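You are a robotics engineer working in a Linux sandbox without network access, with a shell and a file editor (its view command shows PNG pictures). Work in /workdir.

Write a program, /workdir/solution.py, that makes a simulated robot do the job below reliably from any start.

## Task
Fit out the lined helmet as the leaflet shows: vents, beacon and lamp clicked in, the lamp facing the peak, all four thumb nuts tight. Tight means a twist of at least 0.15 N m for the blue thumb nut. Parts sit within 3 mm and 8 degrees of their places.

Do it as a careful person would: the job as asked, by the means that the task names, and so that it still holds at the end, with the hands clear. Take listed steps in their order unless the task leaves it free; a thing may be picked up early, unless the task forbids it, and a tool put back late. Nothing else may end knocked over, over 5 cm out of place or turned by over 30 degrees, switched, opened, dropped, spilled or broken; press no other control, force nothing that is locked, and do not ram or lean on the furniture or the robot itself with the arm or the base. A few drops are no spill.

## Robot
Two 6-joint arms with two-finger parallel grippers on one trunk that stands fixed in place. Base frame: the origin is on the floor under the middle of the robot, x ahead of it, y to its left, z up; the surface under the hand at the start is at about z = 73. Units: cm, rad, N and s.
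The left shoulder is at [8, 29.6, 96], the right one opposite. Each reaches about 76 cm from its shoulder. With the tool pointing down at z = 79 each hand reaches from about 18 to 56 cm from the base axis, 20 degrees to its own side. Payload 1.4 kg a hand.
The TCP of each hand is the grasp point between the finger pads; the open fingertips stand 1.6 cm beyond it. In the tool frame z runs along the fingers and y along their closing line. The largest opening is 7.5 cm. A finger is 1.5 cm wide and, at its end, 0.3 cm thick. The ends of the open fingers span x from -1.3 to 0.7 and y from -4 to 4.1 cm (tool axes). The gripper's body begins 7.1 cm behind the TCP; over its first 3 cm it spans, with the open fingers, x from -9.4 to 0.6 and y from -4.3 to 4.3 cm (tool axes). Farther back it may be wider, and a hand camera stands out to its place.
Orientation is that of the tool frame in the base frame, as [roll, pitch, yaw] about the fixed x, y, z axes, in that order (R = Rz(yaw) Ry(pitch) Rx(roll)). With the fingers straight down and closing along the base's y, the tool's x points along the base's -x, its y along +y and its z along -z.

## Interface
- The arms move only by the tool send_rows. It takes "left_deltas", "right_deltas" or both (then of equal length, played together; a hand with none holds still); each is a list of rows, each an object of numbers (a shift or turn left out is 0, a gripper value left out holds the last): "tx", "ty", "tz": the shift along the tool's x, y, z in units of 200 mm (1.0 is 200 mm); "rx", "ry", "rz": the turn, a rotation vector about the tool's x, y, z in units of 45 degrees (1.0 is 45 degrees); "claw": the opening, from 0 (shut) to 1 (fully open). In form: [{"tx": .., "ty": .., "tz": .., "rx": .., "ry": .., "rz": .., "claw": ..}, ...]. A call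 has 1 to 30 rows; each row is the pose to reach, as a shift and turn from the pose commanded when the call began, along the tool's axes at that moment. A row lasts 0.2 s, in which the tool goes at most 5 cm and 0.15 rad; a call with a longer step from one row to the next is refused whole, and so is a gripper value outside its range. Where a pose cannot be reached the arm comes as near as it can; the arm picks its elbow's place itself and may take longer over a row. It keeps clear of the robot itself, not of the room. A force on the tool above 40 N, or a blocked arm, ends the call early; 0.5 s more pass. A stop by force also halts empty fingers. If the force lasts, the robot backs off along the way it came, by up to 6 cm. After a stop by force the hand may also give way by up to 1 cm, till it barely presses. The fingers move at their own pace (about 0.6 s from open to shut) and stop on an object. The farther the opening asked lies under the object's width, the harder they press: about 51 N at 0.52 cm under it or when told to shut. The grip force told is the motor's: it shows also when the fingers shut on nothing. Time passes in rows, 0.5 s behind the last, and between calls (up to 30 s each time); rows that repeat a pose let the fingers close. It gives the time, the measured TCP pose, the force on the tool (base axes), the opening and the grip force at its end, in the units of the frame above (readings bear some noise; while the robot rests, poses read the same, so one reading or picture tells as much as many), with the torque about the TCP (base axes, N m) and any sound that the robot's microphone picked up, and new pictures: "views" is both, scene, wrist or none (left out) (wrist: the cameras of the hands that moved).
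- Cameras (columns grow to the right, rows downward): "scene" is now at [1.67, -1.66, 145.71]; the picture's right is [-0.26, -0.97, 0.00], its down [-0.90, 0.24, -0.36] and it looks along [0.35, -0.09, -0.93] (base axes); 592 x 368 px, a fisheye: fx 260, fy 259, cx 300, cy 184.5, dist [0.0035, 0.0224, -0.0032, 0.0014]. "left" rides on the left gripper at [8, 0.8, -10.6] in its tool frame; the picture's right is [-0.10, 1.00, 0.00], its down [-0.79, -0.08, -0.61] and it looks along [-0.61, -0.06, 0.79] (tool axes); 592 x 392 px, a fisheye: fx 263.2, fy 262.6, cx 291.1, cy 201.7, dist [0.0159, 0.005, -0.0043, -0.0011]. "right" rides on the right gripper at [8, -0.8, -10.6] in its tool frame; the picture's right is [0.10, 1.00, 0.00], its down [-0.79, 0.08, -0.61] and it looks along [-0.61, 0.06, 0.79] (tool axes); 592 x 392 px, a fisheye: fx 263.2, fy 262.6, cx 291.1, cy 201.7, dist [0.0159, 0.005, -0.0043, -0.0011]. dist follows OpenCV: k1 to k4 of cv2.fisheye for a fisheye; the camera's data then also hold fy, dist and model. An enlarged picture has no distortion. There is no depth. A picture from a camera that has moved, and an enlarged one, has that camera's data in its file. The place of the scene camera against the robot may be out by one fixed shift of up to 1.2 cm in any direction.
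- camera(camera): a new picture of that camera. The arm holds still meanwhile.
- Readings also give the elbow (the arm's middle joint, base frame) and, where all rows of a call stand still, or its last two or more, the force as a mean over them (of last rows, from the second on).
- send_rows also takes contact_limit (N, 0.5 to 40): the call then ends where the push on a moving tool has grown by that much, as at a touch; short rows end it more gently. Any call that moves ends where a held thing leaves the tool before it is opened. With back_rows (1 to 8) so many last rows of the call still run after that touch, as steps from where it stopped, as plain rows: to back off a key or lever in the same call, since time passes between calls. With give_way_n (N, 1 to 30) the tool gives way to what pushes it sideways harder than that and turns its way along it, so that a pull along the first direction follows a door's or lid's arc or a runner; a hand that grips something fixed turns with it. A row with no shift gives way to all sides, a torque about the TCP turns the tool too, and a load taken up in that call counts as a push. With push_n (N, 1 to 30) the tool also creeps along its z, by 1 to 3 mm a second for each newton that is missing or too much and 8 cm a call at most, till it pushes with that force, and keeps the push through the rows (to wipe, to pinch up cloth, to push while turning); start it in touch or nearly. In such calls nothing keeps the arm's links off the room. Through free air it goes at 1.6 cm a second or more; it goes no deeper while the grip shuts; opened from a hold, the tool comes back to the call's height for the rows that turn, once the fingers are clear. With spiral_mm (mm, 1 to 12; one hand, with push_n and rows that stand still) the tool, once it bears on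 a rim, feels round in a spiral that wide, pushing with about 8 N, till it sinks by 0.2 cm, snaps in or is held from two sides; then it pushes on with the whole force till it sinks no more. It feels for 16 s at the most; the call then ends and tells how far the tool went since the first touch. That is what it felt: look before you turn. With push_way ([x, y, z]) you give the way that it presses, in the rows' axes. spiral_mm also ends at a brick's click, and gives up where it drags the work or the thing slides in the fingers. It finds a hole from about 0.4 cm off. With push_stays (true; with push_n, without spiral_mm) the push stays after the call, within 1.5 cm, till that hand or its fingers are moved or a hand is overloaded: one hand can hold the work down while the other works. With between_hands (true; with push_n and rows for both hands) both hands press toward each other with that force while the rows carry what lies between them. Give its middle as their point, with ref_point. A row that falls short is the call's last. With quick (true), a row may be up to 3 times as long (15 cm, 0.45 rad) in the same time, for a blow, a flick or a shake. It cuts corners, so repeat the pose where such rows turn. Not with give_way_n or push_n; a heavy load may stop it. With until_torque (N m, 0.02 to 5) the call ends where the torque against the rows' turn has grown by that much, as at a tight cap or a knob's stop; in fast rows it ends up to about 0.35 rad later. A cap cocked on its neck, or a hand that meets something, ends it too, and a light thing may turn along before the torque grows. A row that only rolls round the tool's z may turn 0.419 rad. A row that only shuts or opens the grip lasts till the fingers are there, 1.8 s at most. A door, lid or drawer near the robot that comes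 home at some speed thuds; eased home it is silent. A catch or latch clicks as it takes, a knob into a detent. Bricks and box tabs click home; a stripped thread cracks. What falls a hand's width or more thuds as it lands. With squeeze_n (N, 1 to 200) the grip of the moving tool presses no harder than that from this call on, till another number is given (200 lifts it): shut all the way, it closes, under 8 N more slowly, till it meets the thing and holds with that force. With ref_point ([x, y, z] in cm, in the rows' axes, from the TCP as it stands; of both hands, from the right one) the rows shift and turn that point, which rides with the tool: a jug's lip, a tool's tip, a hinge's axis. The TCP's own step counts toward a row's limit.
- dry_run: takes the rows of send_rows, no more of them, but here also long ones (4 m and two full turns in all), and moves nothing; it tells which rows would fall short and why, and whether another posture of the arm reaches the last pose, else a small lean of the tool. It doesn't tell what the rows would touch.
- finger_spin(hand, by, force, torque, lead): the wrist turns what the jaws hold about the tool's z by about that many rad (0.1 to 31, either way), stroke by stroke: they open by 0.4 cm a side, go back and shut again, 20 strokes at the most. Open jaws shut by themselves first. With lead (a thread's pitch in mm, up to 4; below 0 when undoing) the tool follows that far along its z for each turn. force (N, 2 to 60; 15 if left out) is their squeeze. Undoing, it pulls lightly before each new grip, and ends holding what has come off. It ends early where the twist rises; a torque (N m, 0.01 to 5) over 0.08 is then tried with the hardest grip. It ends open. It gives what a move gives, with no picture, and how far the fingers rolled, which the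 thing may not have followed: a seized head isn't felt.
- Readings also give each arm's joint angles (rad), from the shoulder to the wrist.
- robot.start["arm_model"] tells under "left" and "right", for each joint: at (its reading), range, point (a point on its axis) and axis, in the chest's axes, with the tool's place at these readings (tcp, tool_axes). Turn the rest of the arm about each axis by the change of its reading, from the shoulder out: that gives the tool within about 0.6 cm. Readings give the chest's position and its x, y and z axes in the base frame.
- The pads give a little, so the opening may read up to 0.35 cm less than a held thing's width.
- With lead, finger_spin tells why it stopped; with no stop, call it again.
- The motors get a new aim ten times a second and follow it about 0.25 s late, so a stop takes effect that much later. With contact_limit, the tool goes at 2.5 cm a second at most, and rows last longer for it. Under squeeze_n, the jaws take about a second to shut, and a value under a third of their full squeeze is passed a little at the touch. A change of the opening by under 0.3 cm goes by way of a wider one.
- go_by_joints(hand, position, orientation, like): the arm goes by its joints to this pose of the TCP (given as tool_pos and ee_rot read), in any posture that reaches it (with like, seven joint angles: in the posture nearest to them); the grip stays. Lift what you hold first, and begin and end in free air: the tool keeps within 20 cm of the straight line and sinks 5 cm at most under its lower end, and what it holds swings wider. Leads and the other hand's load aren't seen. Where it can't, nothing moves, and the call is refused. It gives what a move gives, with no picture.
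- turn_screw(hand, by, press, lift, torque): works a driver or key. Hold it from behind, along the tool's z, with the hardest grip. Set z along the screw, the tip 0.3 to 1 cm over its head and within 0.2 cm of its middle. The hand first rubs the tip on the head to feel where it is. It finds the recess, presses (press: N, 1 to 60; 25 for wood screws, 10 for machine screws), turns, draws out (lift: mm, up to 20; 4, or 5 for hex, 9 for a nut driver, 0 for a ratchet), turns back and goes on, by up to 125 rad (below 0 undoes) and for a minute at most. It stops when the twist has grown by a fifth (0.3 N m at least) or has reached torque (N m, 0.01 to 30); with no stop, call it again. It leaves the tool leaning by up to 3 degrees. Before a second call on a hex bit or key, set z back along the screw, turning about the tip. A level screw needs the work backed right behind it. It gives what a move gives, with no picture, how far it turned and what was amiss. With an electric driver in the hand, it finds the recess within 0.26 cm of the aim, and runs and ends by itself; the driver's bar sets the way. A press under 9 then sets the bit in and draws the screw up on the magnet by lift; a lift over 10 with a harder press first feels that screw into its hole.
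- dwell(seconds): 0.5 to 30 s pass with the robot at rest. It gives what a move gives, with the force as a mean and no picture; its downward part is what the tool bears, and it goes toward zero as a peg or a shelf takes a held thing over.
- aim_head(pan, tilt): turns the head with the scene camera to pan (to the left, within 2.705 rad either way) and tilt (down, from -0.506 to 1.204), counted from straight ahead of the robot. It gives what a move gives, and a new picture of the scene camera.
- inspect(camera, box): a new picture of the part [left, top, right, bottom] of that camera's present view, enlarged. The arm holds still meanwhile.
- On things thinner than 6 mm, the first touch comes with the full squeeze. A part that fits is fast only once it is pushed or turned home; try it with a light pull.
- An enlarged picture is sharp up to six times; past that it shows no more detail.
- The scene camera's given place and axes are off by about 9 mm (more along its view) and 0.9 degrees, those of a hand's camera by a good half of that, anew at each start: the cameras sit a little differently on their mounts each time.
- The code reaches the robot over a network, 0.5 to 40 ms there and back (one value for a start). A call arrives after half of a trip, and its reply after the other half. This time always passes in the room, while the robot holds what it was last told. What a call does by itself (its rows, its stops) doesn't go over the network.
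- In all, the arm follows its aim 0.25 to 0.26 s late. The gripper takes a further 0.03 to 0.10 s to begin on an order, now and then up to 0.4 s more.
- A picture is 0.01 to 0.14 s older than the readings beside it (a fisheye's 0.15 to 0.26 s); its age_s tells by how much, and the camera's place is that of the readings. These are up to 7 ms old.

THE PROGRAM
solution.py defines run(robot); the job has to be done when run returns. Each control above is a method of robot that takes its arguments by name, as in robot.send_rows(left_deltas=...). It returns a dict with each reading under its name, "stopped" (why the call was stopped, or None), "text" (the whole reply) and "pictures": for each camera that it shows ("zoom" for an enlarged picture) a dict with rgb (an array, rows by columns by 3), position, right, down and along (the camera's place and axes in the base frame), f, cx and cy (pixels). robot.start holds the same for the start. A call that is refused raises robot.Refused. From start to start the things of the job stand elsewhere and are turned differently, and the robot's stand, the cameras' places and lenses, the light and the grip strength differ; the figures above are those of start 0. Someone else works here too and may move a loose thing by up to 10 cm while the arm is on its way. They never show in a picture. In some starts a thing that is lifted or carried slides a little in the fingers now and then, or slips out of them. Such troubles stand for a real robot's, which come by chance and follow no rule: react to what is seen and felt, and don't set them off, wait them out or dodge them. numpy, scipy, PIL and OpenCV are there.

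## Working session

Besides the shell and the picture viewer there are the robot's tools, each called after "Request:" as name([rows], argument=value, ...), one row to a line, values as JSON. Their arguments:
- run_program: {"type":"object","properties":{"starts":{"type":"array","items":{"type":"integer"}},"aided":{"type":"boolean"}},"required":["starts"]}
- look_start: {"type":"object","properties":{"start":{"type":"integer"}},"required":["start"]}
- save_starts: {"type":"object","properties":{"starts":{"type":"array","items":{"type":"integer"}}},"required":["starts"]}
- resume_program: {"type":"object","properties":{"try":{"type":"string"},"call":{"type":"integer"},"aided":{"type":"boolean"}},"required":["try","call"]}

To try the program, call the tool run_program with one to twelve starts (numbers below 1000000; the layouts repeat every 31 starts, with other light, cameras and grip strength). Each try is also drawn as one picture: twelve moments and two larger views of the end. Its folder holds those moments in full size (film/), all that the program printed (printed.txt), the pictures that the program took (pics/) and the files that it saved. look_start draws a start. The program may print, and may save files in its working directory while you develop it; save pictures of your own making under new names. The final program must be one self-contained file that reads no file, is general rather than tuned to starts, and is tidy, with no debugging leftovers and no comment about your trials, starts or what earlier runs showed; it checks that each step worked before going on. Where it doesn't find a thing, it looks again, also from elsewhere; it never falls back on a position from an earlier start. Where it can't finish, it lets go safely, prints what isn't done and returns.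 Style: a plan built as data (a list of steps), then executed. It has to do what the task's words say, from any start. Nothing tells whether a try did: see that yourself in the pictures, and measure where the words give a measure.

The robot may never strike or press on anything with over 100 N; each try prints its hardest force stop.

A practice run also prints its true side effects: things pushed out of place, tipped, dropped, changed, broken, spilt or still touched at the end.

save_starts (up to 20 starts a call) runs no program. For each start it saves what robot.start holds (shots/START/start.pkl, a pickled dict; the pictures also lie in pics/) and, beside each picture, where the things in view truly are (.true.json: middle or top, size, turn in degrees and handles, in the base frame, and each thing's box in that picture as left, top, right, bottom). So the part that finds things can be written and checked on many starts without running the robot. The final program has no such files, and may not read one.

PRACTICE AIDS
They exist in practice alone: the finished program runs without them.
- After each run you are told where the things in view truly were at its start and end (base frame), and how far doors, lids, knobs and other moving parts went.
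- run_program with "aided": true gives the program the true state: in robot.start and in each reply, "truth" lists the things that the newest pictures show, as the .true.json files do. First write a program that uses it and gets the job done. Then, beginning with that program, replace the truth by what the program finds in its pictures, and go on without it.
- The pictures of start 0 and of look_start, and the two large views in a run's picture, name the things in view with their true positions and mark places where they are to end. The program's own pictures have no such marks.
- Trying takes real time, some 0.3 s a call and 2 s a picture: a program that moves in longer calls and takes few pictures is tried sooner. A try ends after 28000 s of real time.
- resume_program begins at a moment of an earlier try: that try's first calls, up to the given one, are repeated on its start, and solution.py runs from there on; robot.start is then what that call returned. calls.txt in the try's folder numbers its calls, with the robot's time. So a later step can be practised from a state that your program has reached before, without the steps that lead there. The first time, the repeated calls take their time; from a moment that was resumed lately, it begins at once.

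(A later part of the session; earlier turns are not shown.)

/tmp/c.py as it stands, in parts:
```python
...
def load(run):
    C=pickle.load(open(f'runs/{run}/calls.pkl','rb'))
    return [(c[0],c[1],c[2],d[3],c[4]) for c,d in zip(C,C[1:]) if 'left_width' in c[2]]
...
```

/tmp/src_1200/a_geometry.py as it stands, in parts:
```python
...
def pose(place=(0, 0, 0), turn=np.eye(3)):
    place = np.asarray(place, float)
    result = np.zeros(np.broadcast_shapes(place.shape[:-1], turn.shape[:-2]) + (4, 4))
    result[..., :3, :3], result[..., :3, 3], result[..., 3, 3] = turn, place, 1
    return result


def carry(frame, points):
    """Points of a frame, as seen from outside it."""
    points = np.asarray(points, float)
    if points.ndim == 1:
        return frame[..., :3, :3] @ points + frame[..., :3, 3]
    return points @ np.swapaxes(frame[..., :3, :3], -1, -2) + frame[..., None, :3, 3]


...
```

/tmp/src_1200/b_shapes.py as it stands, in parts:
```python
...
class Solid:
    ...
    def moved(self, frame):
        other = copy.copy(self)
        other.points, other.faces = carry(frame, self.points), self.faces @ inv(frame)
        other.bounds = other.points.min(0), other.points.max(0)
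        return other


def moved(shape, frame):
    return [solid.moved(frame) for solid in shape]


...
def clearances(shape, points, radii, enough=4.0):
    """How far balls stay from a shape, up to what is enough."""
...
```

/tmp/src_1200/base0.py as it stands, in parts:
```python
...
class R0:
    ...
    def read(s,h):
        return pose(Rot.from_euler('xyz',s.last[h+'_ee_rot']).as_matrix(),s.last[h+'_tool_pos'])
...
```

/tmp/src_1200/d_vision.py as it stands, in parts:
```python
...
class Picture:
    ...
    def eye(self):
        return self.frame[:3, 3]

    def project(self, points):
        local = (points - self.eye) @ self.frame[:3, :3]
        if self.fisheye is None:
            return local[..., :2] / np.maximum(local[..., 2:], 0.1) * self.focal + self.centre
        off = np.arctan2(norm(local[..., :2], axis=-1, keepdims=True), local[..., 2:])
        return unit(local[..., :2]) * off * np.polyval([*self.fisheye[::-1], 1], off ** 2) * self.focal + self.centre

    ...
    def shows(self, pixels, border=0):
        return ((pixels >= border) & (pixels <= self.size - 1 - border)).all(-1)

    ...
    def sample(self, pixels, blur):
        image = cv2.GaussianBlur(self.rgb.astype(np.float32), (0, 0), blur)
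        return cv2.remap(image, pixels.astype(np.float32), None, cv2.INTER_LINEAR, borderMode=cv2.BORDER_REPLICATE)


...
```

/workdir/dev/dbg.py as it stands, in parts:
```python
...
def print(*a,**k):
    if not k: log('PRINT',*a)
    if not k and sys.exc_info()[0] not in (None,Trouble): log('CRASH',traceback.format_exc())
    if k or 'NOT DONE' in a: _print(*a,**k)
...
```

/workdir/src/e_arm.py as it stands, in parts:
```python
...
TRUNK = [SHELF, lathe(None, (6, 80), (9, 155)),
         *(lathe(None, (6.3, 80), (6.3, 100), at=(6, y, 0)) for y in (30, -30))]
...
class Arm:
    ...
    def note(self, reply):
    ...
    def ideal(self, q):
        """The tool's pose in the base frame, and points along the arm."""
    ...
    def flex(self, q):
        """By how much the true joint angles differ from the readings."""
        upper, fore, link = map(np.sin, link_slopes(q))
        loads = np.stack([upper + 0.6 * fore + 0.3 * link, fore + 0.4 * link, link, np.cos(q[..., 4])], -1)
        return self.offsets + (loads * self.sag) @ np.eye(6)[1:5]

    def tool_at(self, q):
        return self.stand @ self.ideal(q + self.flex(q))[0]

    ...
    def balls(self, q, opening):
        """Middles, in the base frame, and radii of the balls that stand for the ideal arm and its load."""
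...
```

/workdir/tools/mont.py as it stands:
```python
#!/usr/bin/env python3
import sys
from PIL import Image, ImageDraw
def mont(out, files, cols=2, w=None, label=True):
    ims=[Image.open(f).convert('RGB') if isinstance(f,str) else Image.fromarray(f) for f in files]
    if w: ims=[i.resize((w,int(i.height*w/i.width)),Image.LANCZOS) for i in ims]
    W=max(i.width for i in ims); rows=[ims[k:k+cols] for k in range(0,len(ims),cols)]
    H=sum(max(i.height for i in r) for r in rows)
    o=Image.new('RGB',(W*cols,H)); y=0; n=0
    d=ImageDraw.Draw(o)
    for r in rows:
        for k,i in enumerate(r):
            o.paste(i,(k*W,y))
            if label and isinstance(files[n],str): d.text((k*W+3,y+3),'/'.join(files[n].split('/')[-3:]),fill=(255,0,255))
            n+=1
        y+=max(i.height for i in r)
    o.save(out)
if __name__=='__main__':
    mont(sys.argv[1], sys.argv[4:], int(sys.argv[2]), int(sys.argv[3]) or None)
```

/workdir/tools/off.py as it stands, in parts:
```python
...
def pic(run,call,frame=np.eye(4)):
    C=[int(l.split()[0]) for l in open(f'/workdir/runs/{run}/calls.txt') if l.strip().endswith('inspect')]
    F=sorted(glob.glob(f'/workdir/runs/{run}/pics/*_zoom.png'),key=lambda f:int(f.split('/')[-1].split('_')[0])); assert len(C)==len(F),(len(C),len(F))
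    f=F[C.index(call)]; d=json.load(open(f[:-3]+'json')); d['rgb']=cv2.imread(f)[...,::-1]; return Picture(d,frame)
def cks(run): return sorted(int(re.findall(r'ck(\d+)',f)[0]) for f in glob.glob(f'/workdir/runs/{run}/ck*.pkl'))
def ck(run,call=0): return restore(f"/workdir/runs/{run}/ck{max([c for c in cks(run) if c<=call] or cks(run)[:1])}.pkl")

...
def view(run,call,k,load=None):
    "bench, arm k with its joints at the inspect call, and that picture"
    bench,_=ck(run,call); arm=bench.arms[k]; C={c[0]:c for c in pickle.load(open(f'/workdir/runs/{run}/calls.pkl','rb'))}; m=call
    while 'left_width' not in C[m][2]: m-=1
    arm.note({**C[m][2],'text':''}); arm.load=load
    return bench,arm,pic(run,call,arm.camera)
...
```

View /tmp/m.png

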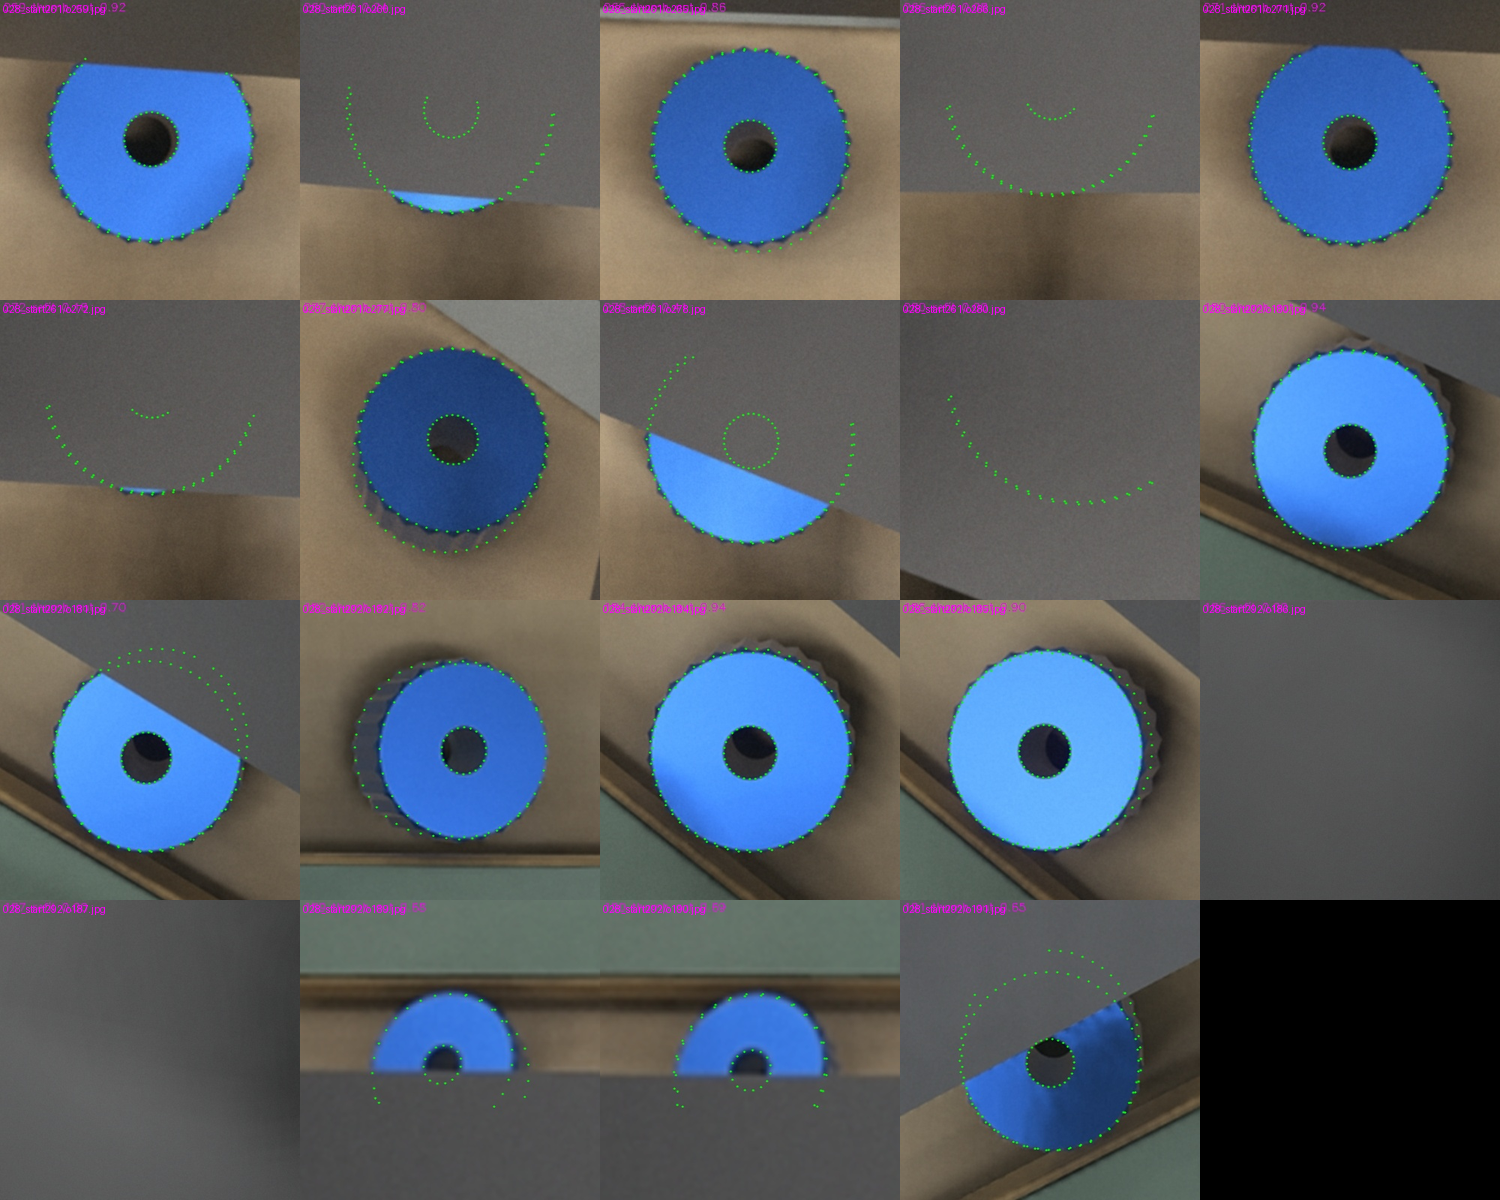

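```bash
cd /workdir; cat src/j_job.py
```

```text
# ---------------------------------------------------------------------------- the job

def fetch(bench, kind, plan):
    """Takes up a part. If need be it is first sought, shoved within reach, or set down and taken anew."""
    for count in range(25):
        if bench.missing(kind):
            search(bench, [kind])
        if not bench.lying_about(kind):
            raise Trouble(f"a {kind.name} is not to be found")
        transfer = choose_transfer(bench, kind, plan)
        if np.isinf(transfer.cost):
            if not bring_near(bench, transfer.thing):
                break
            continue
        with transfer.arm.trying(transfer.thing.frame @ transfer.grasp):
            if approach(bench, transfer, leeway=0.07 * (count % 5)):
                pick(bench, transfer)
                if transfer.is_last:
                    return transfer
                set_down(bench, transfer.arm, transfer.target @ inv(transfer.arm.load.frame))
    raise Trouble(f"no hand can take the {kind.name}")


def bring_near(bench, thing):
    """Shoves a part to where it is easier to take, and tells whether there was a way to.

    Where the fingertips would do that poorly, the rail serves as a rake.
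    """
    arms, aims, count = bench.arms, ways_out(bench, thing), 0
    rails = [rail for rail in bench.lying_about(RAIL) if rail is not thing]
    bare = plan_shove(bench, thing, aims, [(arm, None) for arm in arms]).cost
    if rails and bare > 2:
        costs = rake_costs(bench, thing, aims)
        plan = partial(plan_chain, bench, ends=2 * costs)
        if costs.min() < bare - 1 and np.isfinite(plan(rails[0]).cost):
            arms = [fetch(bench, RAIL, plan).arm]
    while count < 10 and thing in bench.loose:
        push = plan_shove(bench, thing, aims, [(arm, arm.load) for arm in arms])
        if np.isinf(push.cost):
            break
        shove(bench, thing, push, leeway=0.1 * (count % 3))
        aims = [(cost, shift) for cost, shift in ways_out(bench, thing) if unit(shift) @ push.way > -0.6]
        count += 1
    if arms[0].load:
        check_load(bench, arms[0])
        set_down(bench, arms[0], arms[0].taken_at)
    return count > 0


def is_awkward(bench, thing):
    """Whether a part will be hard to take when its turn comes. By the table's edge, a shove is the last resort."""
    later = copy.copy(bench)
    later.loose = [other for other in bench.loose if other.kind in ORDER[ORDER.index(thing.kind):]]
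    is_by_edge = floor_under(thing.middle + 3 * circle(4)).min() < 0
    return take_costs(later, thing)[0] > (8 if is_by_edge else 3.5)


def gather(bench):
    """Seeks the parts that are hidden from the head, and brings those nearer that a hand can hardly take."""
    for _ in range(3):
        if any(map(bench.missing, KIT)):
            search(bench)
        shoved = [thing in bench.loose and is_awkward(bench, thing) and bring_near(bench, thing)
                  for thing in list(bench.loose)]
        if not any(shoved):
            break


def fit_part(bench, kind, seat, put, fasten):
    """Puts a part in its seat unless one is there already, and makes it fast."""
    if not bench.fitted_at(seat):
        transfer = fetch(bench, kind, partial(plan_seating, bench, seat=seat))
        arm, over = transfer.arm, shifted(bench.helmet @ transfer.target, (seat.depth + 1.1) * Z)
        with arm.trying(bench.helmet @ transfer.target @ transfer.grasp):
            arm.go(over @ inv(arm.load.frame), bench.obstacles(arm))
            put(bench, arm, transfer.target, seat)
    thing = bench.fitted_at(seat)
    if fasten and not thing.is_fast:
        fasten(bench, thing, seat)
        thing.frame, thing.is_fast = seat.frame, True


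@dataclass(eq=False)
class Step:
    title: str
    skill: object
    details: tuple

    def is_undone(self, bench):
        """Whether the part that this step fits is off its seat or loose on it."""
        if self.skill is not fit_part:
            return False
        _, seat, _, fasten = self.details
        return not bench.fitted_at(seat) or bool(fasten) and not bench.fitted_at(seat).is_fast


def fitting(title, kind, place, depth, put, fasten=None):
    seat = Seat(pose(place, about(Z, 0 if kind.is_round else -90)), depth)
    return Step(title, fit_part, (kind, seat, put, fasten))


PLAN = [
    Step("find the helmet and the parts", look_round, ()),
    Step("learn where the left hand truly is", calibrate, ("left",)),
    Step("learn where the right hand truly is", calibrate, ("right",)),
    Step("bring every part within reach", gather, ()),
    fitting("click in the far front vent", VENT, (5.2, -2.8, 14.24), 0.78, plug_in, press_home),
    fitting("click in the far rear vent", VENT, (5.2, 3.2, 14.24), 0.78, plug_in, press_home),
    fitting("click in the near front vent", VENT, (-5.2, -2.8, 14.24), 0.78, plug_in, press_home),
    fitting("click in the near rear vent", VENT, (-5.2, 3.2, 14.24), 0.78, plug_in, press_home),
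    fitting("click in the beacon", BEACON, (0, 9.4, 14.24), 0.78, plug_in, press_home),
    fitting("lay the rail on its studs", RAIL, (0, 0, 14.8), 1.8, put_on_studs),
    fitting("screw the rail's rear thumb nut tight", NUT, (0, 4.2, 15.7), 0.9, start_nut, tighten),
    fitting("screw the rail's front thumb nut tight", NUT, (0, -4.2, 15.7), 0.9, start_nut, tighten),
    fitting("lay the peak on its studs", PEAK, (0, -9, 13), 2.1, put_on_studs),
    fitting("screw the peak's far thumb nut tight", NUT, (3.8, -9, 14.2), 0.9, start_nut, tighten),
    fitting("screw the peak's near thumb nut tight", NUT, (-3.8, -9, 14.2), 0.9, start_nut, tighten),
    fitting("click in the lamp, facing the peak", LAMP, (0, 0, 15.78), 0.72, plug_in, press_home),
    Step("check that every part is in its place", look_round, ()),
]
ORDER = [step.details[0] for step in PLAN if step.skill is fit_part]


def make_safe(bench):
    """Frees both hands, puts what they hold back on the bench and parks them. A part that is stuck is left."""
    for arm in bench.arms:
        arm.rest()
        if arm.opening < 0.5:
            arm.load = None
        elif not arm.load and arm.is_gripping:
            arm.grip(arm.opening + 1)
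        if arm.room(arm.joints, arm.opening, bench.obstacles(arm)) < 1:
            way = 3 * (Z if carry(arm.tool, PAD)[2] > ON_HELMET else way_back(arm.tool))
            start = arm.tool
            arm.back_off(way)
            if arm.load and arm.is_held_back():
                arm.glide(start, pace=0.2)
                let_go(bench, arm, way)
        if arm.load:
            set_down(bench, arm, arm.taken_at)
    bench.park()


def carry_out(bench, step, attempts=6):
    """Does a step, after each mishap from a fresh look. Tells whether it got done."""
    for attempt in range(attempts):
        try:
            if attempt:
                make_safe(bench)
                look_round(bench)
            step.skill(bench, *step.details)
            return True
        except Exception as trouble:
            print(f"{step.title}: {trouble}")
    return False


def run(robot):
    bench, due = Bench(robot), PLAN
    for _ in range(2 * len(PLAN)):
        if not due or not carry_out(bench, due[0]):
            break
        bench.heed_pops()
        due = [step for step in PLAN if step in due[1:] or step.is_undone(bench)]
    if due:
        print("Not done: " + "; ".join(step.title for step in due))
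    carry_out(bench, Step("clear the hands", make_safe, ()))
```

```bash
cd /workdir; cat > /tmp/s3.py <<'E'
exec(open('/workdir/tools/off.py').read())
def near(arm,q,op,true):
    out=[]
    for name,(P,r),S in (('ideal',arm.balls(q,op),TRUNK),('true',(carry(arm.stand,arm.balls(q+arm.flex(q),op)[0]),arm.balls(q,op)[1]),moved(TRUNK,true))):
        g=clearances(S,P,r); k=np.argsort(g)[:2]
        T=arm.ideal(q)[0] if name=='ideal' else arm.tool_at(q)
        out.append(f"{name} "+' '.join(f"{g[i]:.2f}@{carry(inv(T),P[i]).round(1)}r{r[i]} base{(P[i] if name=='ideal' else carry(inv(true),P[i])).round(1)}" for i in k[:1]))
    return ' | '.join(out)
for run,hy,k,calls in [('028_start292',10,0,range(603,611)),('028_start292',10,0,range(633,643)),('028_start292',10,1,[583,584]),('028_start292',10,0,[1274]),('028_start229',-10,1,[354,373])]:
    C={c[0]:c for c in pickle.load(open(f'/workdir/runs/{run}/calls.pkl','rb'))}
    bench,_=ck(run,calls[0]); arm=bench.arms[k]; arm.load=None; true=pose((-37.5,-hy,-73))
    print(run,arm.name,'base edge',carry(arm.base,np.array([16,0,85.8])),'scene',carry(bench.stand,np.array([16,0,85.8])))
    for c in calls:
        if 'left_width' not in C[c][2]: continue
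        arm.note({**C[c][2],'text':''})
        print(c,C[c][1][:6],'F',arm.wrench[:3],'lag',((C[min(c+1,max(C))][3][k]-arm.joints)*1e3).round(),near(arm,arm.joints,arm.opening,true))
E
python3 /tmp/s3.py
```

```text
028_start292 left base edge [-21.4   -9.85  12.8 ] scene [-21.33  -9.54  11.3 ]
603 send_r F [0.2 0.8 0.9] lag [ 5. -5. 10. -9.  7.  1.] ideal 0.74@[ 0.7  4.6 -4.7]r0.0 base[16.7 22.9 81. ] | true 0.82@[ 0.7  4.6 -4.7]r0.0 base[16.8 23.2 81. ]
604 dwell F [ 1.1  1.8 -0.1] lag [ 5. -5. 10. -9.  7.  2.] ideal 0.74@[ 0.7  4.6 -4.7]r0.0 base[16.7 22.9 81. ] | true 0.83@[ 0.7  4.6 -4.7]r0.0 base[16.8 23.2 81. ]
605 send_r F [-0.5  0.5  1.9] lag [ 3.  9. -1. -1.  6.  2.] ideal 0.68@[ 0.7  4.1 -4.7]r0.0 base[16.7 22.4 80.8] | true 0.75@[ 0.7  4.1 -4.7]r0.0 base[16.7 22.7 80.8]
607 send_r F [-0.7  3.6 10.8] lag [  8.  27.   2. -28.   6.   4.] ideal 0.53@[ 0.7  4.  -4.7]r0.0 base[16.5 22.2 79.5] | true 0.60@[ 0.7  4.1 -4.7]r0.0 base[16.6 22.5 79.5]
609 send_r F [-0.6  0.7 -0.1] lag [0. 0. 0. 0. 0. 0.] ideal 0.34@[ 0.7  4.1 -4.7]r0.0 base[16.3 22.1 79.2] | true 0.41@[ 0.7  4.1 -4.7]r0.0 base[16.4 22.4 79.1]
610 dwell F [ 0.  -0.1  1. ] lag [0. 0. 0. 0. 0. 0.] ideal 0.34@[ 0.7  4.1 -4.7]r0.0 base[16.3 22.1 79.2] | true 0.41@[ 0.7  4.1 -4.7]r0.0 base[16.4 22.4 79.1]
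028_start292 left base edge [-21.4   -9.85  12.8 ] scene [-21.33  -9.54  11.3 ]
633 send_r F [1.  1.2 0.9] lag [ 2.  4. -1. -2.  5.  4.] ideal 0.70@[ 0.7  4.1 -4.7]r0.0 base[16.7 22.5 80.8] | true 0.77@[ 0.7  4.1 -4.7]r0.0 base[16.8 22.8 80.8]
635 send_r F [-0.9  0.7  4.3] lag [  7.  11.   2. -16.   3.   6.] ideal 0.51@[ 0.7  4.1 -4.7]r0.0 base[16.5 22.3 79.2] | true 0.58@[ 0.7  4.1 -4.7]r0.0 base[16.6 22.6 79.2]
637 send_r F [0.  2.8 6. ] lag [  3.  14.   4. -33.  -2.   3.] ideal 0.50@[ 0.7  4.1 -4.7]r0.0 base[16.5 22.2 79.2] | true 0.57@[ 0.7  4.1 -4.7]r0.0 base[16.6 22.5 79.2]
639 send_r F [0.7 3.8 7.7] lag [  7.  13.   4. -35.  12.   5.] ideal 0.51@[ 0.7  4.1 -4.7]r0.0 base[16.5 22.2 79.2] | true 0.59@[ 0.7  4.1 -4.7]r0.0 base[16.6 22.5 79.1]
641 send_r F [-1.7  1.1  4.3] lag [  5.  11.   4. -30.  17.   3.] ideal 0.76@[ 0.7  3.6 -4.7]r0.0 base[16.8 21.8 79.2] | true 0.81@[ 0.7  3.7 -4.7]r0.0 base[16.8 22.  79.2]
642 send_r F [0.8 3.3 5.4] lag [  5.  11.   4. -30.  17.  -1.] ideal 0.77@[ 0.7  3.6 -4.7]r0.0 base[16.8 21.7 79.2] | true 0.83@[  8.7   0.  -11.9]r2.2 base[12.8 17.5 88.8]
028_start292 right base edge [-21.54 -10.32  12.82] scene [-21.33  -9.54  11.3 ]
584 send_r F [ 3.   6.3 -0.4] lag [0. 0. 0. 0. 0. 0.] ideal 0.35@[ 0.7 -4.6 -4.7]r0.0 base[16.4 14.1 84.5] | true 0.90@[ 0.7 -4.6 -4.7]r0.0 base[16.9 13.1 83.7]
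028_start292 left base edge [-21.41  -9.83  12.81] scene [-21.33  -9.54  11.3 ]
1274 send_r F [ 0.  -0.4  0.8] lag [0. 0. 0. 0. 0. 0.] ideal 1.88@[ 0.7 -4.6 -4.7]r0.0 base[ 17.9 -10.8  86. ] | true 2.10@[ 0.7 -4.6 -4.7]r0.0 base[ 18.1 -10.3  85.7]
028_start229 right base edge [-22.03   9.82  12.6 ] scene [-20.19   9.18  10.12]
354 send_r F [-0.2 -0.7  0.8] lag [0. 0. 0. 0. 0. 0.] ideal 0.45@[ 0.7  4.6 -4.7]r0.0 base[16.4  9.9 85.9] | true 0.36@[ 0.7  4.6 -4.7]r0.0 base[16.4  9.6 85.3]
373 send_r F [ 1.1 -0.6  0.6] lag [0. 0. 0. 0. 0. 0.] ideal 0.94@[-6.1  3.9 -3.4]r0.0 base[16.9  7.8 84.5] | true 0.91@[-9.2  1.8 -4.7]r0.0 base[15.8 10.  86.7]
```

```bash
cd /workdir; cat > /tmp/s4.py <<'E'
exec(open('/workdir/tools/off.py').read())
rows=[]
for run,k,calls in [('028_start229',1,[304,306,324,334]),('028_start229',0,[329]),('028_start261',1,[941,943,986,1026,1030,1075]),('028_start292',0,[574,598,602]),('028_start292',1,[578,625]),('028_start292',-1,[620,621])]:
  for call in calls:
    if k<0: bench,_=ck(run,call); p=pic(run,call,bench.overview.frame)
    else: bench,arm,p=view(run,call,k)
    xs=np.arange(-23,-19.5,0.01); ys=np.arange(-50,50,0.05)
    P=np.stack(np.broadcast_arrays(xs[:,None],ys[None],13.0),-1); U=p.project(P)
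    ok=p.shows(U,3)&((P-p.eye)@p.frame[:3,2]>0.5)
    S=p.sample(U,1.5); sat=(S.max(2)-S.min(2))/(S.max(2)+10); grey=(sat<0.1)
    g=np.where(ok.sum(1)>5,(grey*ok).sum(1)/np.maximum(ok.sum(1),1),np.nan)
    d=np.nan_to_num(g[:-10]-g[10:]); i=int(np.mean(np.flatnonzero(d>0.9*d.max())))+5
    slope=(xs[i]-p.eye[0])/(13-p.eye[2]); rows.append((xs[i],slope,d.max()))
    print(run,k,call,f'x {xs[i]+37.5:.2f} slope {slope:.2f} q {d.max():.2f} eye',p.eye)
E
python3 /tmp/s4.py
```

```text
028_start229 1 304 x 16.11 slope -0.33 q 0.93 eye [-22.72  23.98  17.03]
028_start229 1 306 x 16.22 slope -0.56 q 0.91 eye [-22.61  24.14  15.37]
028_start229 1 324 x 16.18 slope -0.47 q 0.83 eye [-23.9   16.42  18.53]
028_start229 1 334 x 16.27 slope -0.45 q 0.83 eye [-23.75  16.48  18.58]
028_start229 0 329 x 16.37 slope -0.30 q 1.00 eye [-22.99  23.61  19.18]
028_start261 1 941 x 16.36 slope 0.13 q 0.96 eye [-20.36 -39.04  19.21]
028_start261 1 943 x 16.31 slope -0.11 q 0.85 eye [-21.67 -39.22  17.19]
028_start261 1 986 x 16.28 slope -0.15 q 0.91 eye [-21.86 -39.14  17.28]
028_start261 1 1026 x 16.33 slope 0.21 q 0.95 eye [-19.54 -37.29  20.69]
028_start261 1 1030 x 16.26 slope -0.13 q 0.85 eye [-21.76 -39.17  17.17]
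028_start261 1 1075 x 16.34 slope -0.07 q 0.92 eye [-21.44 -39.45  17.23]
028_start292 0 574 x 16.21 slope -0.11 q 0.99 eye [-22.3    8.11  22.25]
028_start292 0 598 x 16.15 slope -0.06 q 1.00 eye [-21.73   6.69  19.94]
028_start292 0 602 x 16.21 slope -0.07 q 1.00 eye [-21.79  10.41  20.13]
numpy/_core/fromnumeric.py:3860: RuntimeWarning: Mean of empty slice.
  return _methods._mean(a, axis=axis, dtype=dtype,
numpy/_core/_methods.py:144: RuntimeWarning: invalid value encountered in scalar divide
  ret = ret.dtype.type(ret / rcount)
Traceback (most recent call last):
  File "/tmp/s4.py", line 12, in <module>
    d=np.nan_to_num(g[:-10]-g[10:]); i=int(np.mean(np.flatnonzero(d>0.9*d.max())))+5
                                       ~~~^^^^^^^^^^^^^^^^^^^^^^^^^^^^^^^^^^^^^^^^
ValueError: cannot convert float NaN to integer
```

```bash
cd /workdir; cat > /tmp/s5.py <<'E'
exec(open('/workdir/tools/off.py').read())
R=[]
for d in sorted(glob.glob('/workdir/runs/02[5-8]_start*')):
    run=d.split('/')[-1]
    if len(cks(run))<5: continue
    for c in (cks(run)[0],):
        b,_=ck(run,c)
        o=np.mean([carry(a.base,np.array([16,0,86.]))[:2] for a in b.arms],0)-(16,0)
        true=np.r_[np.round((o[0]-2.5)/5)*5+2.5,np.round(o[1]/5)*5,-73]
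        E=[]
        for F in (b.stand,b.arms[0].base,b.arms[1].base,b.arms[0].stand,b.arms[1].stand):
            P=np.array([(16,y,86.) for y in (-30,0,30)]); e=carry(F,P)-(P+true); E.append(np.r_[e[:,0],e[1,2]])
        R.append(E)
        if true[0]>-40: print(run,true[:2],*[e.round(1) for e in E[:3]])
R=np.array(R); print(len(R))
for n,e in zip(('scene','lbase','rbase','lstand','rstand'),np.moveaxis(R,1,0)): print(n,e.mean(0),e.std(0),np.abs(e).max(0))
for n,e in (('2mean',R[:,1:3].mean(1)),('3mean',R[:,:3].mean(1))): print(n,e.mean(0),e.std(0),np.abs(e).max(0))
E
python3 /tmp/s5.py
```

```text
025_start167 [-37.5  10. ] [-0.2 -0.1  0.1 -0.4] [-0.   0.1  0.2  0.1] [-0.   0.1  0.2 -0.1]
025_start168 [-37.5 -10. ] [0.2 0.1 0.1 1.3] [0.1 0.  0.  0. ] [0.1 0.  0.  0.1]
025_start170 [-37.5   0. ] [-0.5 -0.3 -0.1 -0.2] [-0.4 -0.2  0.  -0.1] [ 0.1  0.3  0.5 -0.3]
026_start198 [-37.5  10. ] [-0.  -0.2 -0.3 -0.9] [0.5 0.3 0.1 0.1] [ 0.1 -0.1 -0.2 -0.1]
026_start199 [-37.5 -10. ] [-1.1 -1.2 -1.3  0.3] [ 0.2  0.1 -0.   0.1] [ 0.  -0.1 -0.2 -0. ]
028_start229 [-37.5  10. ] [ 1.9  1.3  0.7 -2.7] [1.4 0.7 0.1 0.1] [ 0.2 -0.4 -1.1 -0.2]
028_start230 [-37.5 -10. ] [-2.4 -2.2 -1.9  1.3] [-0.3 -0.1  0.1  0. ] [0.1 0.4 0.6 0.1]
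028_start232 [-37.5  -0. ] [ 0.2  0.  -0.2 -1.3] [ 0.3  0.  -0.2 -0.2] [ 0.  -0.2 -0.4 -0.4]
028_start261 [-37.5 -10. ] [-1.  -0.7 -0.4  0.2] [-0.4 -0.1  0.2  0.1] [0.1 0.4 0.7 0. ]
028_start292 [-37.5 -10. ] [ 0.3  0.2  0.  -1.5] [0.3 0.2 0.  0. ] [ 0.1  0.  -0.1  0. ]
36
scene [-0.23 -0.24 -0.24 -0.39] [1.11 1.06 1.06 1.24] [2.65 2.51 2.56 2.68]
lbase [0.01 0.01 0.   0.06] [0.45 0.25 0.18 0.21] [1.36 0.74 0.54 0.57]
rbase [-0.03 -0.04 -0.04 -0.07] [0.16 0.22 0.41 0.23] [0.34 0.44 1.06 0.76]
lstand [ 0.54  0.54  0.53 -0.04] [0.97 0.85 0.77 0.25] [2.66 2.13 2.03 0.61]
rstand [0.05 0.05 0.04 0.04] [0.78 0.82 0.91 0.19] [2.35 2.23 2.61 0.42]
2mean [-0.01 -0.01 -0.02 -0.  ] [0.27 0.12 0.25 0.15] [0.77 0.37 0.47 0.35]
3mean [-0.08 -0.09 -0.09 -0.13] [0.45 0.36 0.4  0.4 ] [1.16 0.86 1.03 0.9 ]
```

```bash
cd /workdir; for f in runs/02[568]_start*/log.txt; do grep -B4 "not where it was" $f | grep -E "refit|PRINT" | sed "s|^|$(basename $(dirname $f)) |" | sed 's/ t[0-9]* c[0-9]*//; s/  */ /g' | cut -c1-130; done | grep -v -E "start261 \[(9|10)|start229 \[3" | head -90
```

```text
025_start167 [1087] refit [0. 0. 0. 0. 0. 0.] sup 0.00 n0 o300
025_start167 [1089] refit [0. 0. 0. 0. 0. 0.] sup 0.00 n21 o301
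025_start167 [1091] refit [0. 0. 0. 0. 0. 0.] sup 0.00 n21 o302
025_start167 [1092] PRINT click in the lamp, facing the peak: the lamp is not where it was
026_start20 [106] refit [0. 0. 0. 0. 0. 0.] sup 0.00 n117 o36
026_start20 [108] refit [0. 0. 0. 0. 0. 0.] sup 0.00 n117 o37
026_start20 [109] PRINT bring every part within reach: the rail is not where it was
028_start229 [246] refit [ 0.13 -0.12 0.03 -0.01 -0.09 0.07] sup 0.97 n174 o72
028_start229 [248] refit [-0.07 0.01 0.01 0.06 0.09 -0.02] sup 0.33 n178 o73
028_start229 [250] refit [-0.7 0.42 0.39 -0.02 -0.25 -0.18] sup 0.28 n176 o74
028_start229 [251] PRINT click in the far rear vent: the vent is not where it was
028_start229 [523] refit [0. 0. 0. 0. 0. 0.] sup 0.00 n48 o160
028_start229 [525] refit [0. 0. 0. 0. 0. 0.] sup 0.00 n44 o161
028_start229 [526] PRINT screw the rail's rear thumb nut tight: the thumb nut is not where it was
028_start229 [1267] refit [0. 0. 0. 0. 0. 0.] sup 0.00 n25 o337
028_start229 [1269] refit [-0.07 0.22 -0. -0. -0. -0.03] sup 0.01 n68 o338
028_start229 [1271] refit [-0. 0.01 -0. -0. -0. -0.01] sup 0.01 n69 o339
028_start229 [1272] PRINT click in the lamp, facing the peak: the lamp is not where it was
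028_start229 [1365] refit [0. 0. 0. 0. 0. 0.] sup 0.00 n26 o365
028_start229 [1367] refit [-0. 0. -0. -0. -0. -0.] sup 0.00 n70 o366
028_start229 [1369] refit [-0.03 0.08 -0.01 -0.02 -0.01 -0.04] sup 0.01 n70 o367
028_start229 [1370] PRINT click in the lamp, facing the peak: the lamp is not where it was
028_start230 [741] refit [-0.02 -0.03 0.02 -0.05 0.02 0. ] sup 0.78 n146 o224
028_start230 [743] refit [0. 0. 0. 0. 0. 0.] sup 0.00 n97 o225
028_start230 [745] refit [0. 0. 0. 0. 0. 0.] sup 0.00 n97 o226
028_start230 [746] PRINT screw the peak's far thumb nut tight: the thumb nut is not where it was
028_start261 [556] refit [-0.03 -0.07 -0. 0. 0. -0.02] sup 0.21 n112 o173
028_start261 [558] refit [-0.01 -0.08 -0.01 0.06 -0.01 -0.25] sup 0.20 n113 o174
028_start261 [559] PRINT screw the rail's front thumb nut tight: the thumb nut is not where it was
028_start292 [1183] refit [ 0.11 0.05 -0. 0. 0.03 -0.03] sup 0.34 n70 o332
028_start292 [1185] refit [ 0.1 0.04 0.04 -0.01 0.27 0.41] sup 0.35 n69 o333
028_start292 [1186] PRINT screw the peak's near thumb nut tight: the thumb nut is not where it was
028_start292 [1218] refit [ 0.12 0.07 0.01 -0. 0.03 0.02] sup 0.37 n88 o338
028_start292 [1220] refit [ 0.12 0.07 -0.01 -0.01 0.28 0.21] sup 0.36 n88 o339
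028_start292 [1221] PRINT screw the peak's near thumb nut tight: the thumb nut is not where it was
```

```bash
cd /workdir/runs/; python3 ../tools/mont.py /tmp/m.png 5 260 026_start20/o036.jpg 028_start229/o{160,338,366}.jpg 028_start230/o{224,225}.jpg 028_start261/o173.jpg 028_start292/o{332,338}.jpg; cd ..; cat src/i_fitting.py; sed -n 1,193p src/c_things.py | grep -v "^$" | head -120
```

```text
# ---------------------------------------------------------------------------- fitting parts

THREAD_LENGTH, NEARLY_DOWN = 0.47, 0.22
TIGHT, IDLE_TWIST = 0.15, 0.04


def sight_helmet(bench, arm, focus, blockers=()):
    """Where the hand's camera finds the helmet, and the picture, which also shows a point of it."""
    picture = arm.look(carry(bench.helmet, np.r_[ball(focus, 2), CROWN + circle(8) * (6.5, 5, 0)]))
    blockers = [*blockers, *fingers(arm.tool, arm.opening), *(moved(arm.load.shape, arm.tool) if arm.load else [])]
    fit = refind_helmet(picture, bench.helmet, bench.fitted, (0.15, 0.15, 0.1, 0.003, 0.003, 0.008), blockers)
    if fit.edges < 25:
        return bench.helmet, picture
    if fit.support < 0.4:
        raise Trouble("the helmet is not made out from the hand")
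    if fit.support > 0.6 and fit.edges > 200:
        bench.helmet = levelled(fit.frame)
    return fit.frame, picture


def offset(bench, arm, target):
    """From the held part to its place on the helmet, as the hand's camera sees it."""
    helmet, _ = sight_helmet(bench, arm, target[:3, 3])
    return (helmet @ target - arm.tool @ arm.load.frame)[:3, 3]


def line_up(bench, arm, target, depth):
    """Brings the held part just over its seat, then lowers it into the mouth with the shoulder alone."""
    arm.glide(shifted(bench.helmet @ target, (depth + 0.45) * Z) @ inv(arm.load.frame), pace=0.4)
    for tolerance in (0.05, 0.06, 0.07, 0.08, 0.09, 0.1, 0.12, np.inf):
        gap = offset(bench, arm, target) + depth * Z
        place = carry(arm.tool, arm.load.frame[:3, 3])
        rise = arm.levers(place)[1] / arm.levers(place)[1, 2]
        aside = gap - rise * gap[2]
        if gap[2] > -0.06 and tolerance < 1:
            arm.inch(place, rise * (gap[2] + 0.35), [1])
        elif norm(aside) > tolerance:
            arm.inch(place, aside, [1, 3, 4])
        else:
            break
    arm.inch(place, rise * (gap[2] - 0.35), [1])


def lower_in(bench, arm, target, depth, height, forces=()):
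    """Feeds the held part into its seat till it stands no higher than so far over it. Gives the way that is left.

    A part that seems to be blocked may be deeper in than it looks, so it is tried with some forces first.
    """
    arm.heard = ""
    for aside in (np.zeros(3), np.zeros(3), *0.15 * circle(5)):
        if not check_load(bench, arm):
            raise Trouble(f"the {arm.load.kind.name} is not made out in the fingers")
        line_up(bench, arm, shifted(target, aside), depth)
        gap, stirs = offset(bench, arm, target), 0
        while stirs < 3:
            arm.glide(shifted(arm.tool, np.maximum(gap, (-9, -9, -0.6))), pace=0.2, press=1)
            before, gap = gap, offset(bench, arm, target)
            if gap[2] > -height and norm(gap[:2]) < 0.25 or "snap" in arm.heard:
                return gap
            if gap[2] < before[2] + 0.2:
                stirs += 1
                loop = circle(8) * (0.1 + 0.08 * stirs) + gap * (1, 1, 0)
                arm.follow(shifted(arm.tool, loop), press=1.5)
        bear_down(arm, -0.4 * Z, forces)
        if "snap" in arm.heard:
            return np.zeros(3)
        arm.back_off((gap[2] + depth + 1.2) * Z)
    raise Trouble(f"the {arm.load.kind.name} does not go into its seat")


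def clear_of(kind):
    """The way up that takes the fingertips above a fitted part."""
    return (kind.points[:, 2].max() + 1.3) * Z


def leave_fitted(bench, arm, frame, play):
    """Lets go of a part on the helmet and checks that it stays so near to a pose. If not, it counts as loose."""
    thing = Thing(arm.load.kind, frame)
    let_go(bench, arm, clear_of(thing.kind))
    bench.fitted.append(thing)
    seen, helmet = measure(bench, arm, thing)
    if norm((seen - frame)[:3, 3]) > play or thing.kind.difference(seen[:3, :3], frame[:3, :3]) > 12 * DEG:
        bench.fitted.remove(thing)
        bench.loose.append(Thing(thing.kind, helmet @ seen))
        raise Trouble(f"the {thing.kind.name} does not sit right")


def measure(bench, arm, thing, spread=(0.2, 0.2, 0.1, 0.05, 0.05, 0.05)):
    """The pose of a fitted part on the helmet, and the helmet's pose, as the hand's camera sees them."""
    with bench.without(thing):
        helmet, picture = sight_helmet(bench, arm, thing.middle, [thing.hull.moved(bench.helmet)])
        blockers = fingers(arm.tool, arm.opening) + moved(bench.tall_things(), helmet @ inv(bench.helmet))
    fit = refit(Thing(thing.kind, helmet @ thing.frame), picture, spread, blockers)
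    if fit.support < 0.35:
        raise Trouble(f"the {thing.kind.name} is not seen in its place")
    return inv(helmet) @ fit.frame, helmet


def bear_down(arm, way, forces):
    """Presses the held part the rest of its way, harder and harder till it snaps or the fingers meet the helmet."""
    home = shifted(arm.tool, way)
    with suppress(Trouble):
        for force in forces:
            if "snap" not in arm.heard:
                arm.glide(home, pace=0.2, press=force)
        arm.glide(shifted(home, (arm.tool - home)[:3, 3]))


def plug_in(bench, arm, target, seat):
    """Presses a vent, the beacon or the lamp into its socket. It is never pulled back, for the helmet would follow."""
    try:
        bear_down(arm, lower_in(bench, arm, target, seat.depth, seat.depth - 0.05, (8, 13)), (9, 13, 17))
    except Trouble:
        if "snap" not in arm.heard:
            raise
    if "snap" not in arm.heard:
        return leave_fitted(bench, arm, shifted(seat.frame, 0.4 * Z), 0.55)
    bench.fitted.append(Thing(arm.load.kind, seat.frame, is_fast=True))
    with bench.without(bench.fitted[-1]):
        let_go(bench, arm, clear_of(arm.load.kind))


def press_home(bench, thing, seat):
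    """Takes a part that has not snapped in anew and presses it harder."""
    arm, grasp, width = plan_hold(bench, thing, seat)
    bench.park(but=arm)
    with arm.trying(bench.helmet @ seat.frame @ grasp):
        arm.go(shifted(bench.helmet @ seat.frame @ grasp, 2 * Z), bench.obstacles(arm), width + 1)
        arm.heard = ""
        for force in (12, 15, 18):
            seen, helmet = measure(bench, arm, thing)
            with bench.without(thing):
                take_hold(bench, arm, Thing(thing.kind, helmet @ pose(seen[:3, 3], seat.frame[:3, :3])), grasp, width)
                bear_down(arm, (seat.frame - seen)[:3, 3], (force, force + 4))
                let_go(bench, arm, clear_of(thing.kind))
            if "snap" in arm.heard:
                return
        if measure(bench, arm, thing)[0][2, 3] > seat.frame[2, 3] + 0.15:
            raise Trouble(f"the {thing.kind.name} does not click in")


def put_on_studs(bench, arm, target, seat):
    """Lays the rail or the peak over its two studs."""
    gap = lower_in(bench, arm, target, seat.depth, 0.5)
    arm.glide(shifted(arm.tool, gap), pace=0.2, press=1)
    leave_fitted(bench, arm, seat.frame, 0.6)


def start_nut(bench, arm, target, seat):
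    """Sets a thumb nut on its stud."""
    lower_in(bench, arm, target, seat.depth, (THREAD_LENGTH + seat.depth) / 2)
    leave_fitted(bench, arm, shifted(seat.frame, THREAD_LENGTH * Z), 0.6)


def turn_once(arm, tools, height):
    """Grips a thumb nut at some height over its seat and turns it by a stroke or till it is tight.

    Gives the poses that lead back, and the twist at the end.
    """
    at, twist, last = 0, 0, len(tools) - 1
    press = 2 * (height > THREAD_LENGTH - 0.07)
    arm.grip(0)
    while at < last and twist < 2 * TIGHT:
        onward = min(at + (last if height > NEARLY_DOWN else 4 if twist < 0.7 * TIGHT else 1), last)
        arm.follow(tools[at + 1:onward + 1], press=press)
        at, twist = onward, arm.twist() - IDLE_TWIST
    if press:
        arm.glide(arm.tool)
    return tools[at - 1::-1], twist


def tighten(bench, nut, seat):
    """Runs a thumb nut down stroke by stroke, till it twists back clearly harder than is asked for."""
    arm, stroke = plan_stroke(bench, nut, seat)
    tools, spread = bench.helmet @ seat.frame @ stroke, (0.03, 0.03, 0.2, 0.03, 0.03, 0.03)
    bench.park(but=arm)
    opening = min(widest(arm, tool, 2.2, bench.obstacles(arm, but=nut), 1.4) for tool in tools)
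    with arm.trying(tools[len(tools) // 2]):
        arm.go(shifted(tools[0], (seat.depth + 1.2) * Z), bench.obstacles(arm), opening)
        for _ in range(16):
            seen, helmet = measure(bench, arm, nut, spread)
            height = seen[2, 3] - seat.frame[2, 3]
            nut.frame = shifted(seat.frame, np.clip(height, 0, THREAD_LENGTH) * Z)
            tools = helmet @ pose(seen[:3, 3]) @ stroke
            arm.glide(tools[0], pace=0.4)
            for _ in range(round(np.clip(7 * height, 0.7, 1.5) * 360 / STROKE_STEP / (len(tools) - 1))):
                back, twist = turn_once(arm, tools, height)
                if twist >= 2 * TIGHT and height <= NEARLY_DOWN:
                    let_go(bench, arm, clear_of(NUT))
                    if measure(bench, arm, nut, spread)[0][2, 3] > seat.frame[2, 3] + 0.2:
                        raise Trouble("the thumb nut is stuck above its seat")
                    return
                arm.grip(opening)
                arm.follow(back)
                if twist > 3 * TIGHT:
                    break
        raise Trouble("the thumb nut does not get tight")


# ---------------------------------------------------------------------------- the kit and the bench
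@dataclass
class Grip:
    """Two opposite sides by which a part can be held.
    The fingertips stay within the band, a span of heights in the part, and the pads may stop short of the centre.
    A grip that does not fit only serves to turn the part over or to fetch it out of a tight spot.
    """
    centre: tuple
    closing: np.ndarray
    width: float
    band: tuple = (-9, 9)
    fits: bool = True
    cost: float = 0
    short: float = 0
class Kind:
    """A sort of part. Its own origin lies in the face that comes to rest on the helmet.
    Spins are the turns about z that leave it the same, rests the ways in which it lies on a
    table, the first of them upright, and leans other ways in which it may be propped up.
    The vivid shape leaves out the dark pieces, which are lost against the helmet.
    """
    def __init__(self, name, colour, weight, shape, grips, spins, rests, leans=()):
        self.name, self.colour, self.weight, self.shape, self.grips = name, colour, weight, shape, grips
        self.spins, self.rests, self.is_round = about(Z, spins), np.array(rests), len(spins) > 2
        self.points = np.concatenate([solid.points for solid in shape])
        self.hull, self.samples = Solid(colour, self.points), self.points[::7]
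        self.vivid = [Solid(None, solid.points) if solid.colour == "dark" and not solid.is_mark else solid
                      for solid in shape]
        self.middle = (self.points.min(0) + self.points.max(0)) / 2
        self.radius = norm(self.points - self.middle, axis=1).max()
        faces = shape[0].faces
        self.partings = np.array([faces[(solid.points @ faces[:, :3].T + faces[:, 3]).min(0).argmax()]
                                  for solid in shape])
        self.resting = [turn for rest in rests for turn in self.headings(rest)]
        self.leaning = [self.headings(lean) for lean in [rests[0], *leans]]
    def headings(self, rest, step=15):
        """A way of lying, turned every way on the table."""
        if self.is_round and abs(rest[2, 2]) > 0.999:
            return rest[None]
        return about(Z, range(0, 360, step)) @ rest
    def like(self, turn, other):
        """Of all turns that look the same as one, the nearest to another."""
        if self.is_round:
            return tipped(other[:, 2], turn[:, 2]) @ other
        return max(turn @ self.spins, key=lambda spun: np.trace(spun.T @ other))
    def difference(self, turn, other):
        return norm(rotvec(self.like(turn, other) @ other.T))
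    def topple(self, turn):
        """The least turn that brings the part to rest on a flat surface."""
        ups = self.rests[:, 2]
        if self.is_round:
            ups = np.c_[np.outer(norm(ups[:, :2], axis=1), unit(turn[2, :2])), ups[:, 2]]
        return tipped(turn @ ups[(ups @ turn[2]).argmax()], Z)
    def lying(self, turn, under):
        """The pose of the part on a surface, with its middle over a point of that surface."""
        return pose(under - np.r_[(turn @ self.middle)[:2], (self.points @ turn[2]).min()], turn)
@dataclass(eq=False)
class Thing:
    """A part at a pose. The pose is exact if the scene camera gave it, for that knows no errors of the arms.
    A part on the helmet is fast once it has snapped in or is screwed tight.
    """
    kind: Kind
    frame: np.ndarray
    is_exact: bool = False
    is_fast: bool = False
    @property
    def middle(self):
        return carry(self.frame, self.kind.middle)
    @property
    def shape(self):
        return moved(self.kind.shape, self.frame)
    @property
    def hull(self):
        return self.kind.hull.moved(self.frame)
    def touches(self, point):
        return clearances([self.hull], point[None], 0)[0] < 0.6
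def peak_shape():
    def plate(points):
        return Solid("white", np.r_[points, points - 0.01 * Z])
    shape = []
    for y in (3.8, -3.8):
        shape += [lathe(None, (1.1, 0), (1.1, 1.2), at=(0, y, 0)), *discs((0, y, 1.2), ("white", 1.1), ("dark", 0.28))]
    s = np.linspace(-1, 1, 11)
    front = np.c_[8.5 - 2.05 * s ** 2 - 1.85 * s ** 4, 5.9 * s, np.full(11, 0.29)]
    shape.append(plate(np.r_[front, [(1.1, 4.8, 1.2), (1.1, -4.8, 1.2)]]))
    wing = np.array([(-0.08, 7.23, 0.35), (0.75, 6, 0.85), (4.6, 5.9, 0.29), (3.4, 4.9, 0.7), (1.1, 4.8, 1.2)])
    shape += [plate(points * (1, side, 1)) for side in (1, -1) for points in (wing[:4], wing[1:])]
    return shape + [cushion("white", (2.25, 0.66, 1.1), 0.15, (3.6, 0, 1.85))]
def askew(height, *widths):
    """Grips across a round part that are more and more aslant to its axis."""
    return [Grip((0, 0, height), about(X, 11 * k) @ Y, width, fits=False, cost=1.5 * k)
            for k, width in enumerate(widths, 1)]
ROUND = range(0, 360, 15)
VENT = Kind(
    "vent", "orange", 0.1,
    [lathe("orange", (1.3, 0), (1.3, 0.95), (1.14, 1.1)), lathe("orange", (0.8, 0), (0.8, -0.68), (0.66, -0.8)),
     *glossy(discs((0, 0, 1.1), (None, 1.15), ("dark", 0.98), ("orange", 0.75), ("dark", 0.53), ("orange", 0.3)))],
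    [Grip((0, 0, 0.5), Y, 2.6, band=(0.42, 0.8)), Grip((0, 0, 0.15), Z, 1.9, fits=False),
     Grip((0, 0, 0.7), Y, 2.6, band=(0.55, 0.5), fits=False, cost=1), *askew(0.6, 2.7)],
    ROUND, about(Y, [0, 54, 90, 180]), about(Y, [22, 120, 152]))
BEACON = Kind(
    "beacon", "red", 0.15,
    [lathe("dark", (1.4, 0), (1.4, 1.11)), lathe("dark", (0.6, 0), (0.6, -0.68), (0.48, -0.8)),
     lathe("red", (1.3, 1.11), (1.24, 1.9), (0.96, 2.35), (0.72, 2.52), (0, 2.61))],
    [Grip((0, 0, 0.7), Y, 2.8, band=(0.52, 1.3)), *askew(0.7, 2.9, 3)],
    ROUND, about(Y, [0, 42, 90]), about(Y, [20, 68, 104, 130, 158, 180]))
NUT = Kind(
    "thumb nut", "blue", 0.1,
    [lathe("blue", (1.07, 0.4), (1.07, 1.42)), lathe("blue", (0.74, 0), (0.74, 0.4)),
     lathe("bright blue", (1.04, 1.49), (1.04, 1.5)), *discs((0, 0, 1.5), ("dark", 0.28)),
     *discs((0, 0, 0), ("dark", 0.36), way=-1)],
    [Grip((0, 0, 0.9), Y, 2.2, band=(0.35, 1.2)), Grip((0, 0, 0.75), Z, 1.5, fits=False),
     Grip((0, 0, 1.1), Y, 2.2, band=(0.8, 0.8), fits=False, cost=1), *askew(1.15, 2.3),
     Grip((0, 0, 0.9), Y, 2.2, band=(0.35, 1.2), fits=False, cost=2, short=0.6)],
    ROUND, about(Y, [0, 90, 48, 180]), about(Y, [22, 120, 152]))
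LAMP = Kind(
    "lamp", "yellow", 0.4,
    [cushion("yellow", (1.58, 1.7, 1.5), 0.37, (-0.15, 0, 1.5)),
     box((-0.98, 0.98), (-0.58, 0.58), (-0.79, 0), colour="dark"),
     *moved([lathe("dark", (1.29, 1.43), (1.29, 2.13)), *discs((0, 0, 2.13), ("white", 1.08))],
            pose((0, 0, 1.56), about(Y, 90)))],
```

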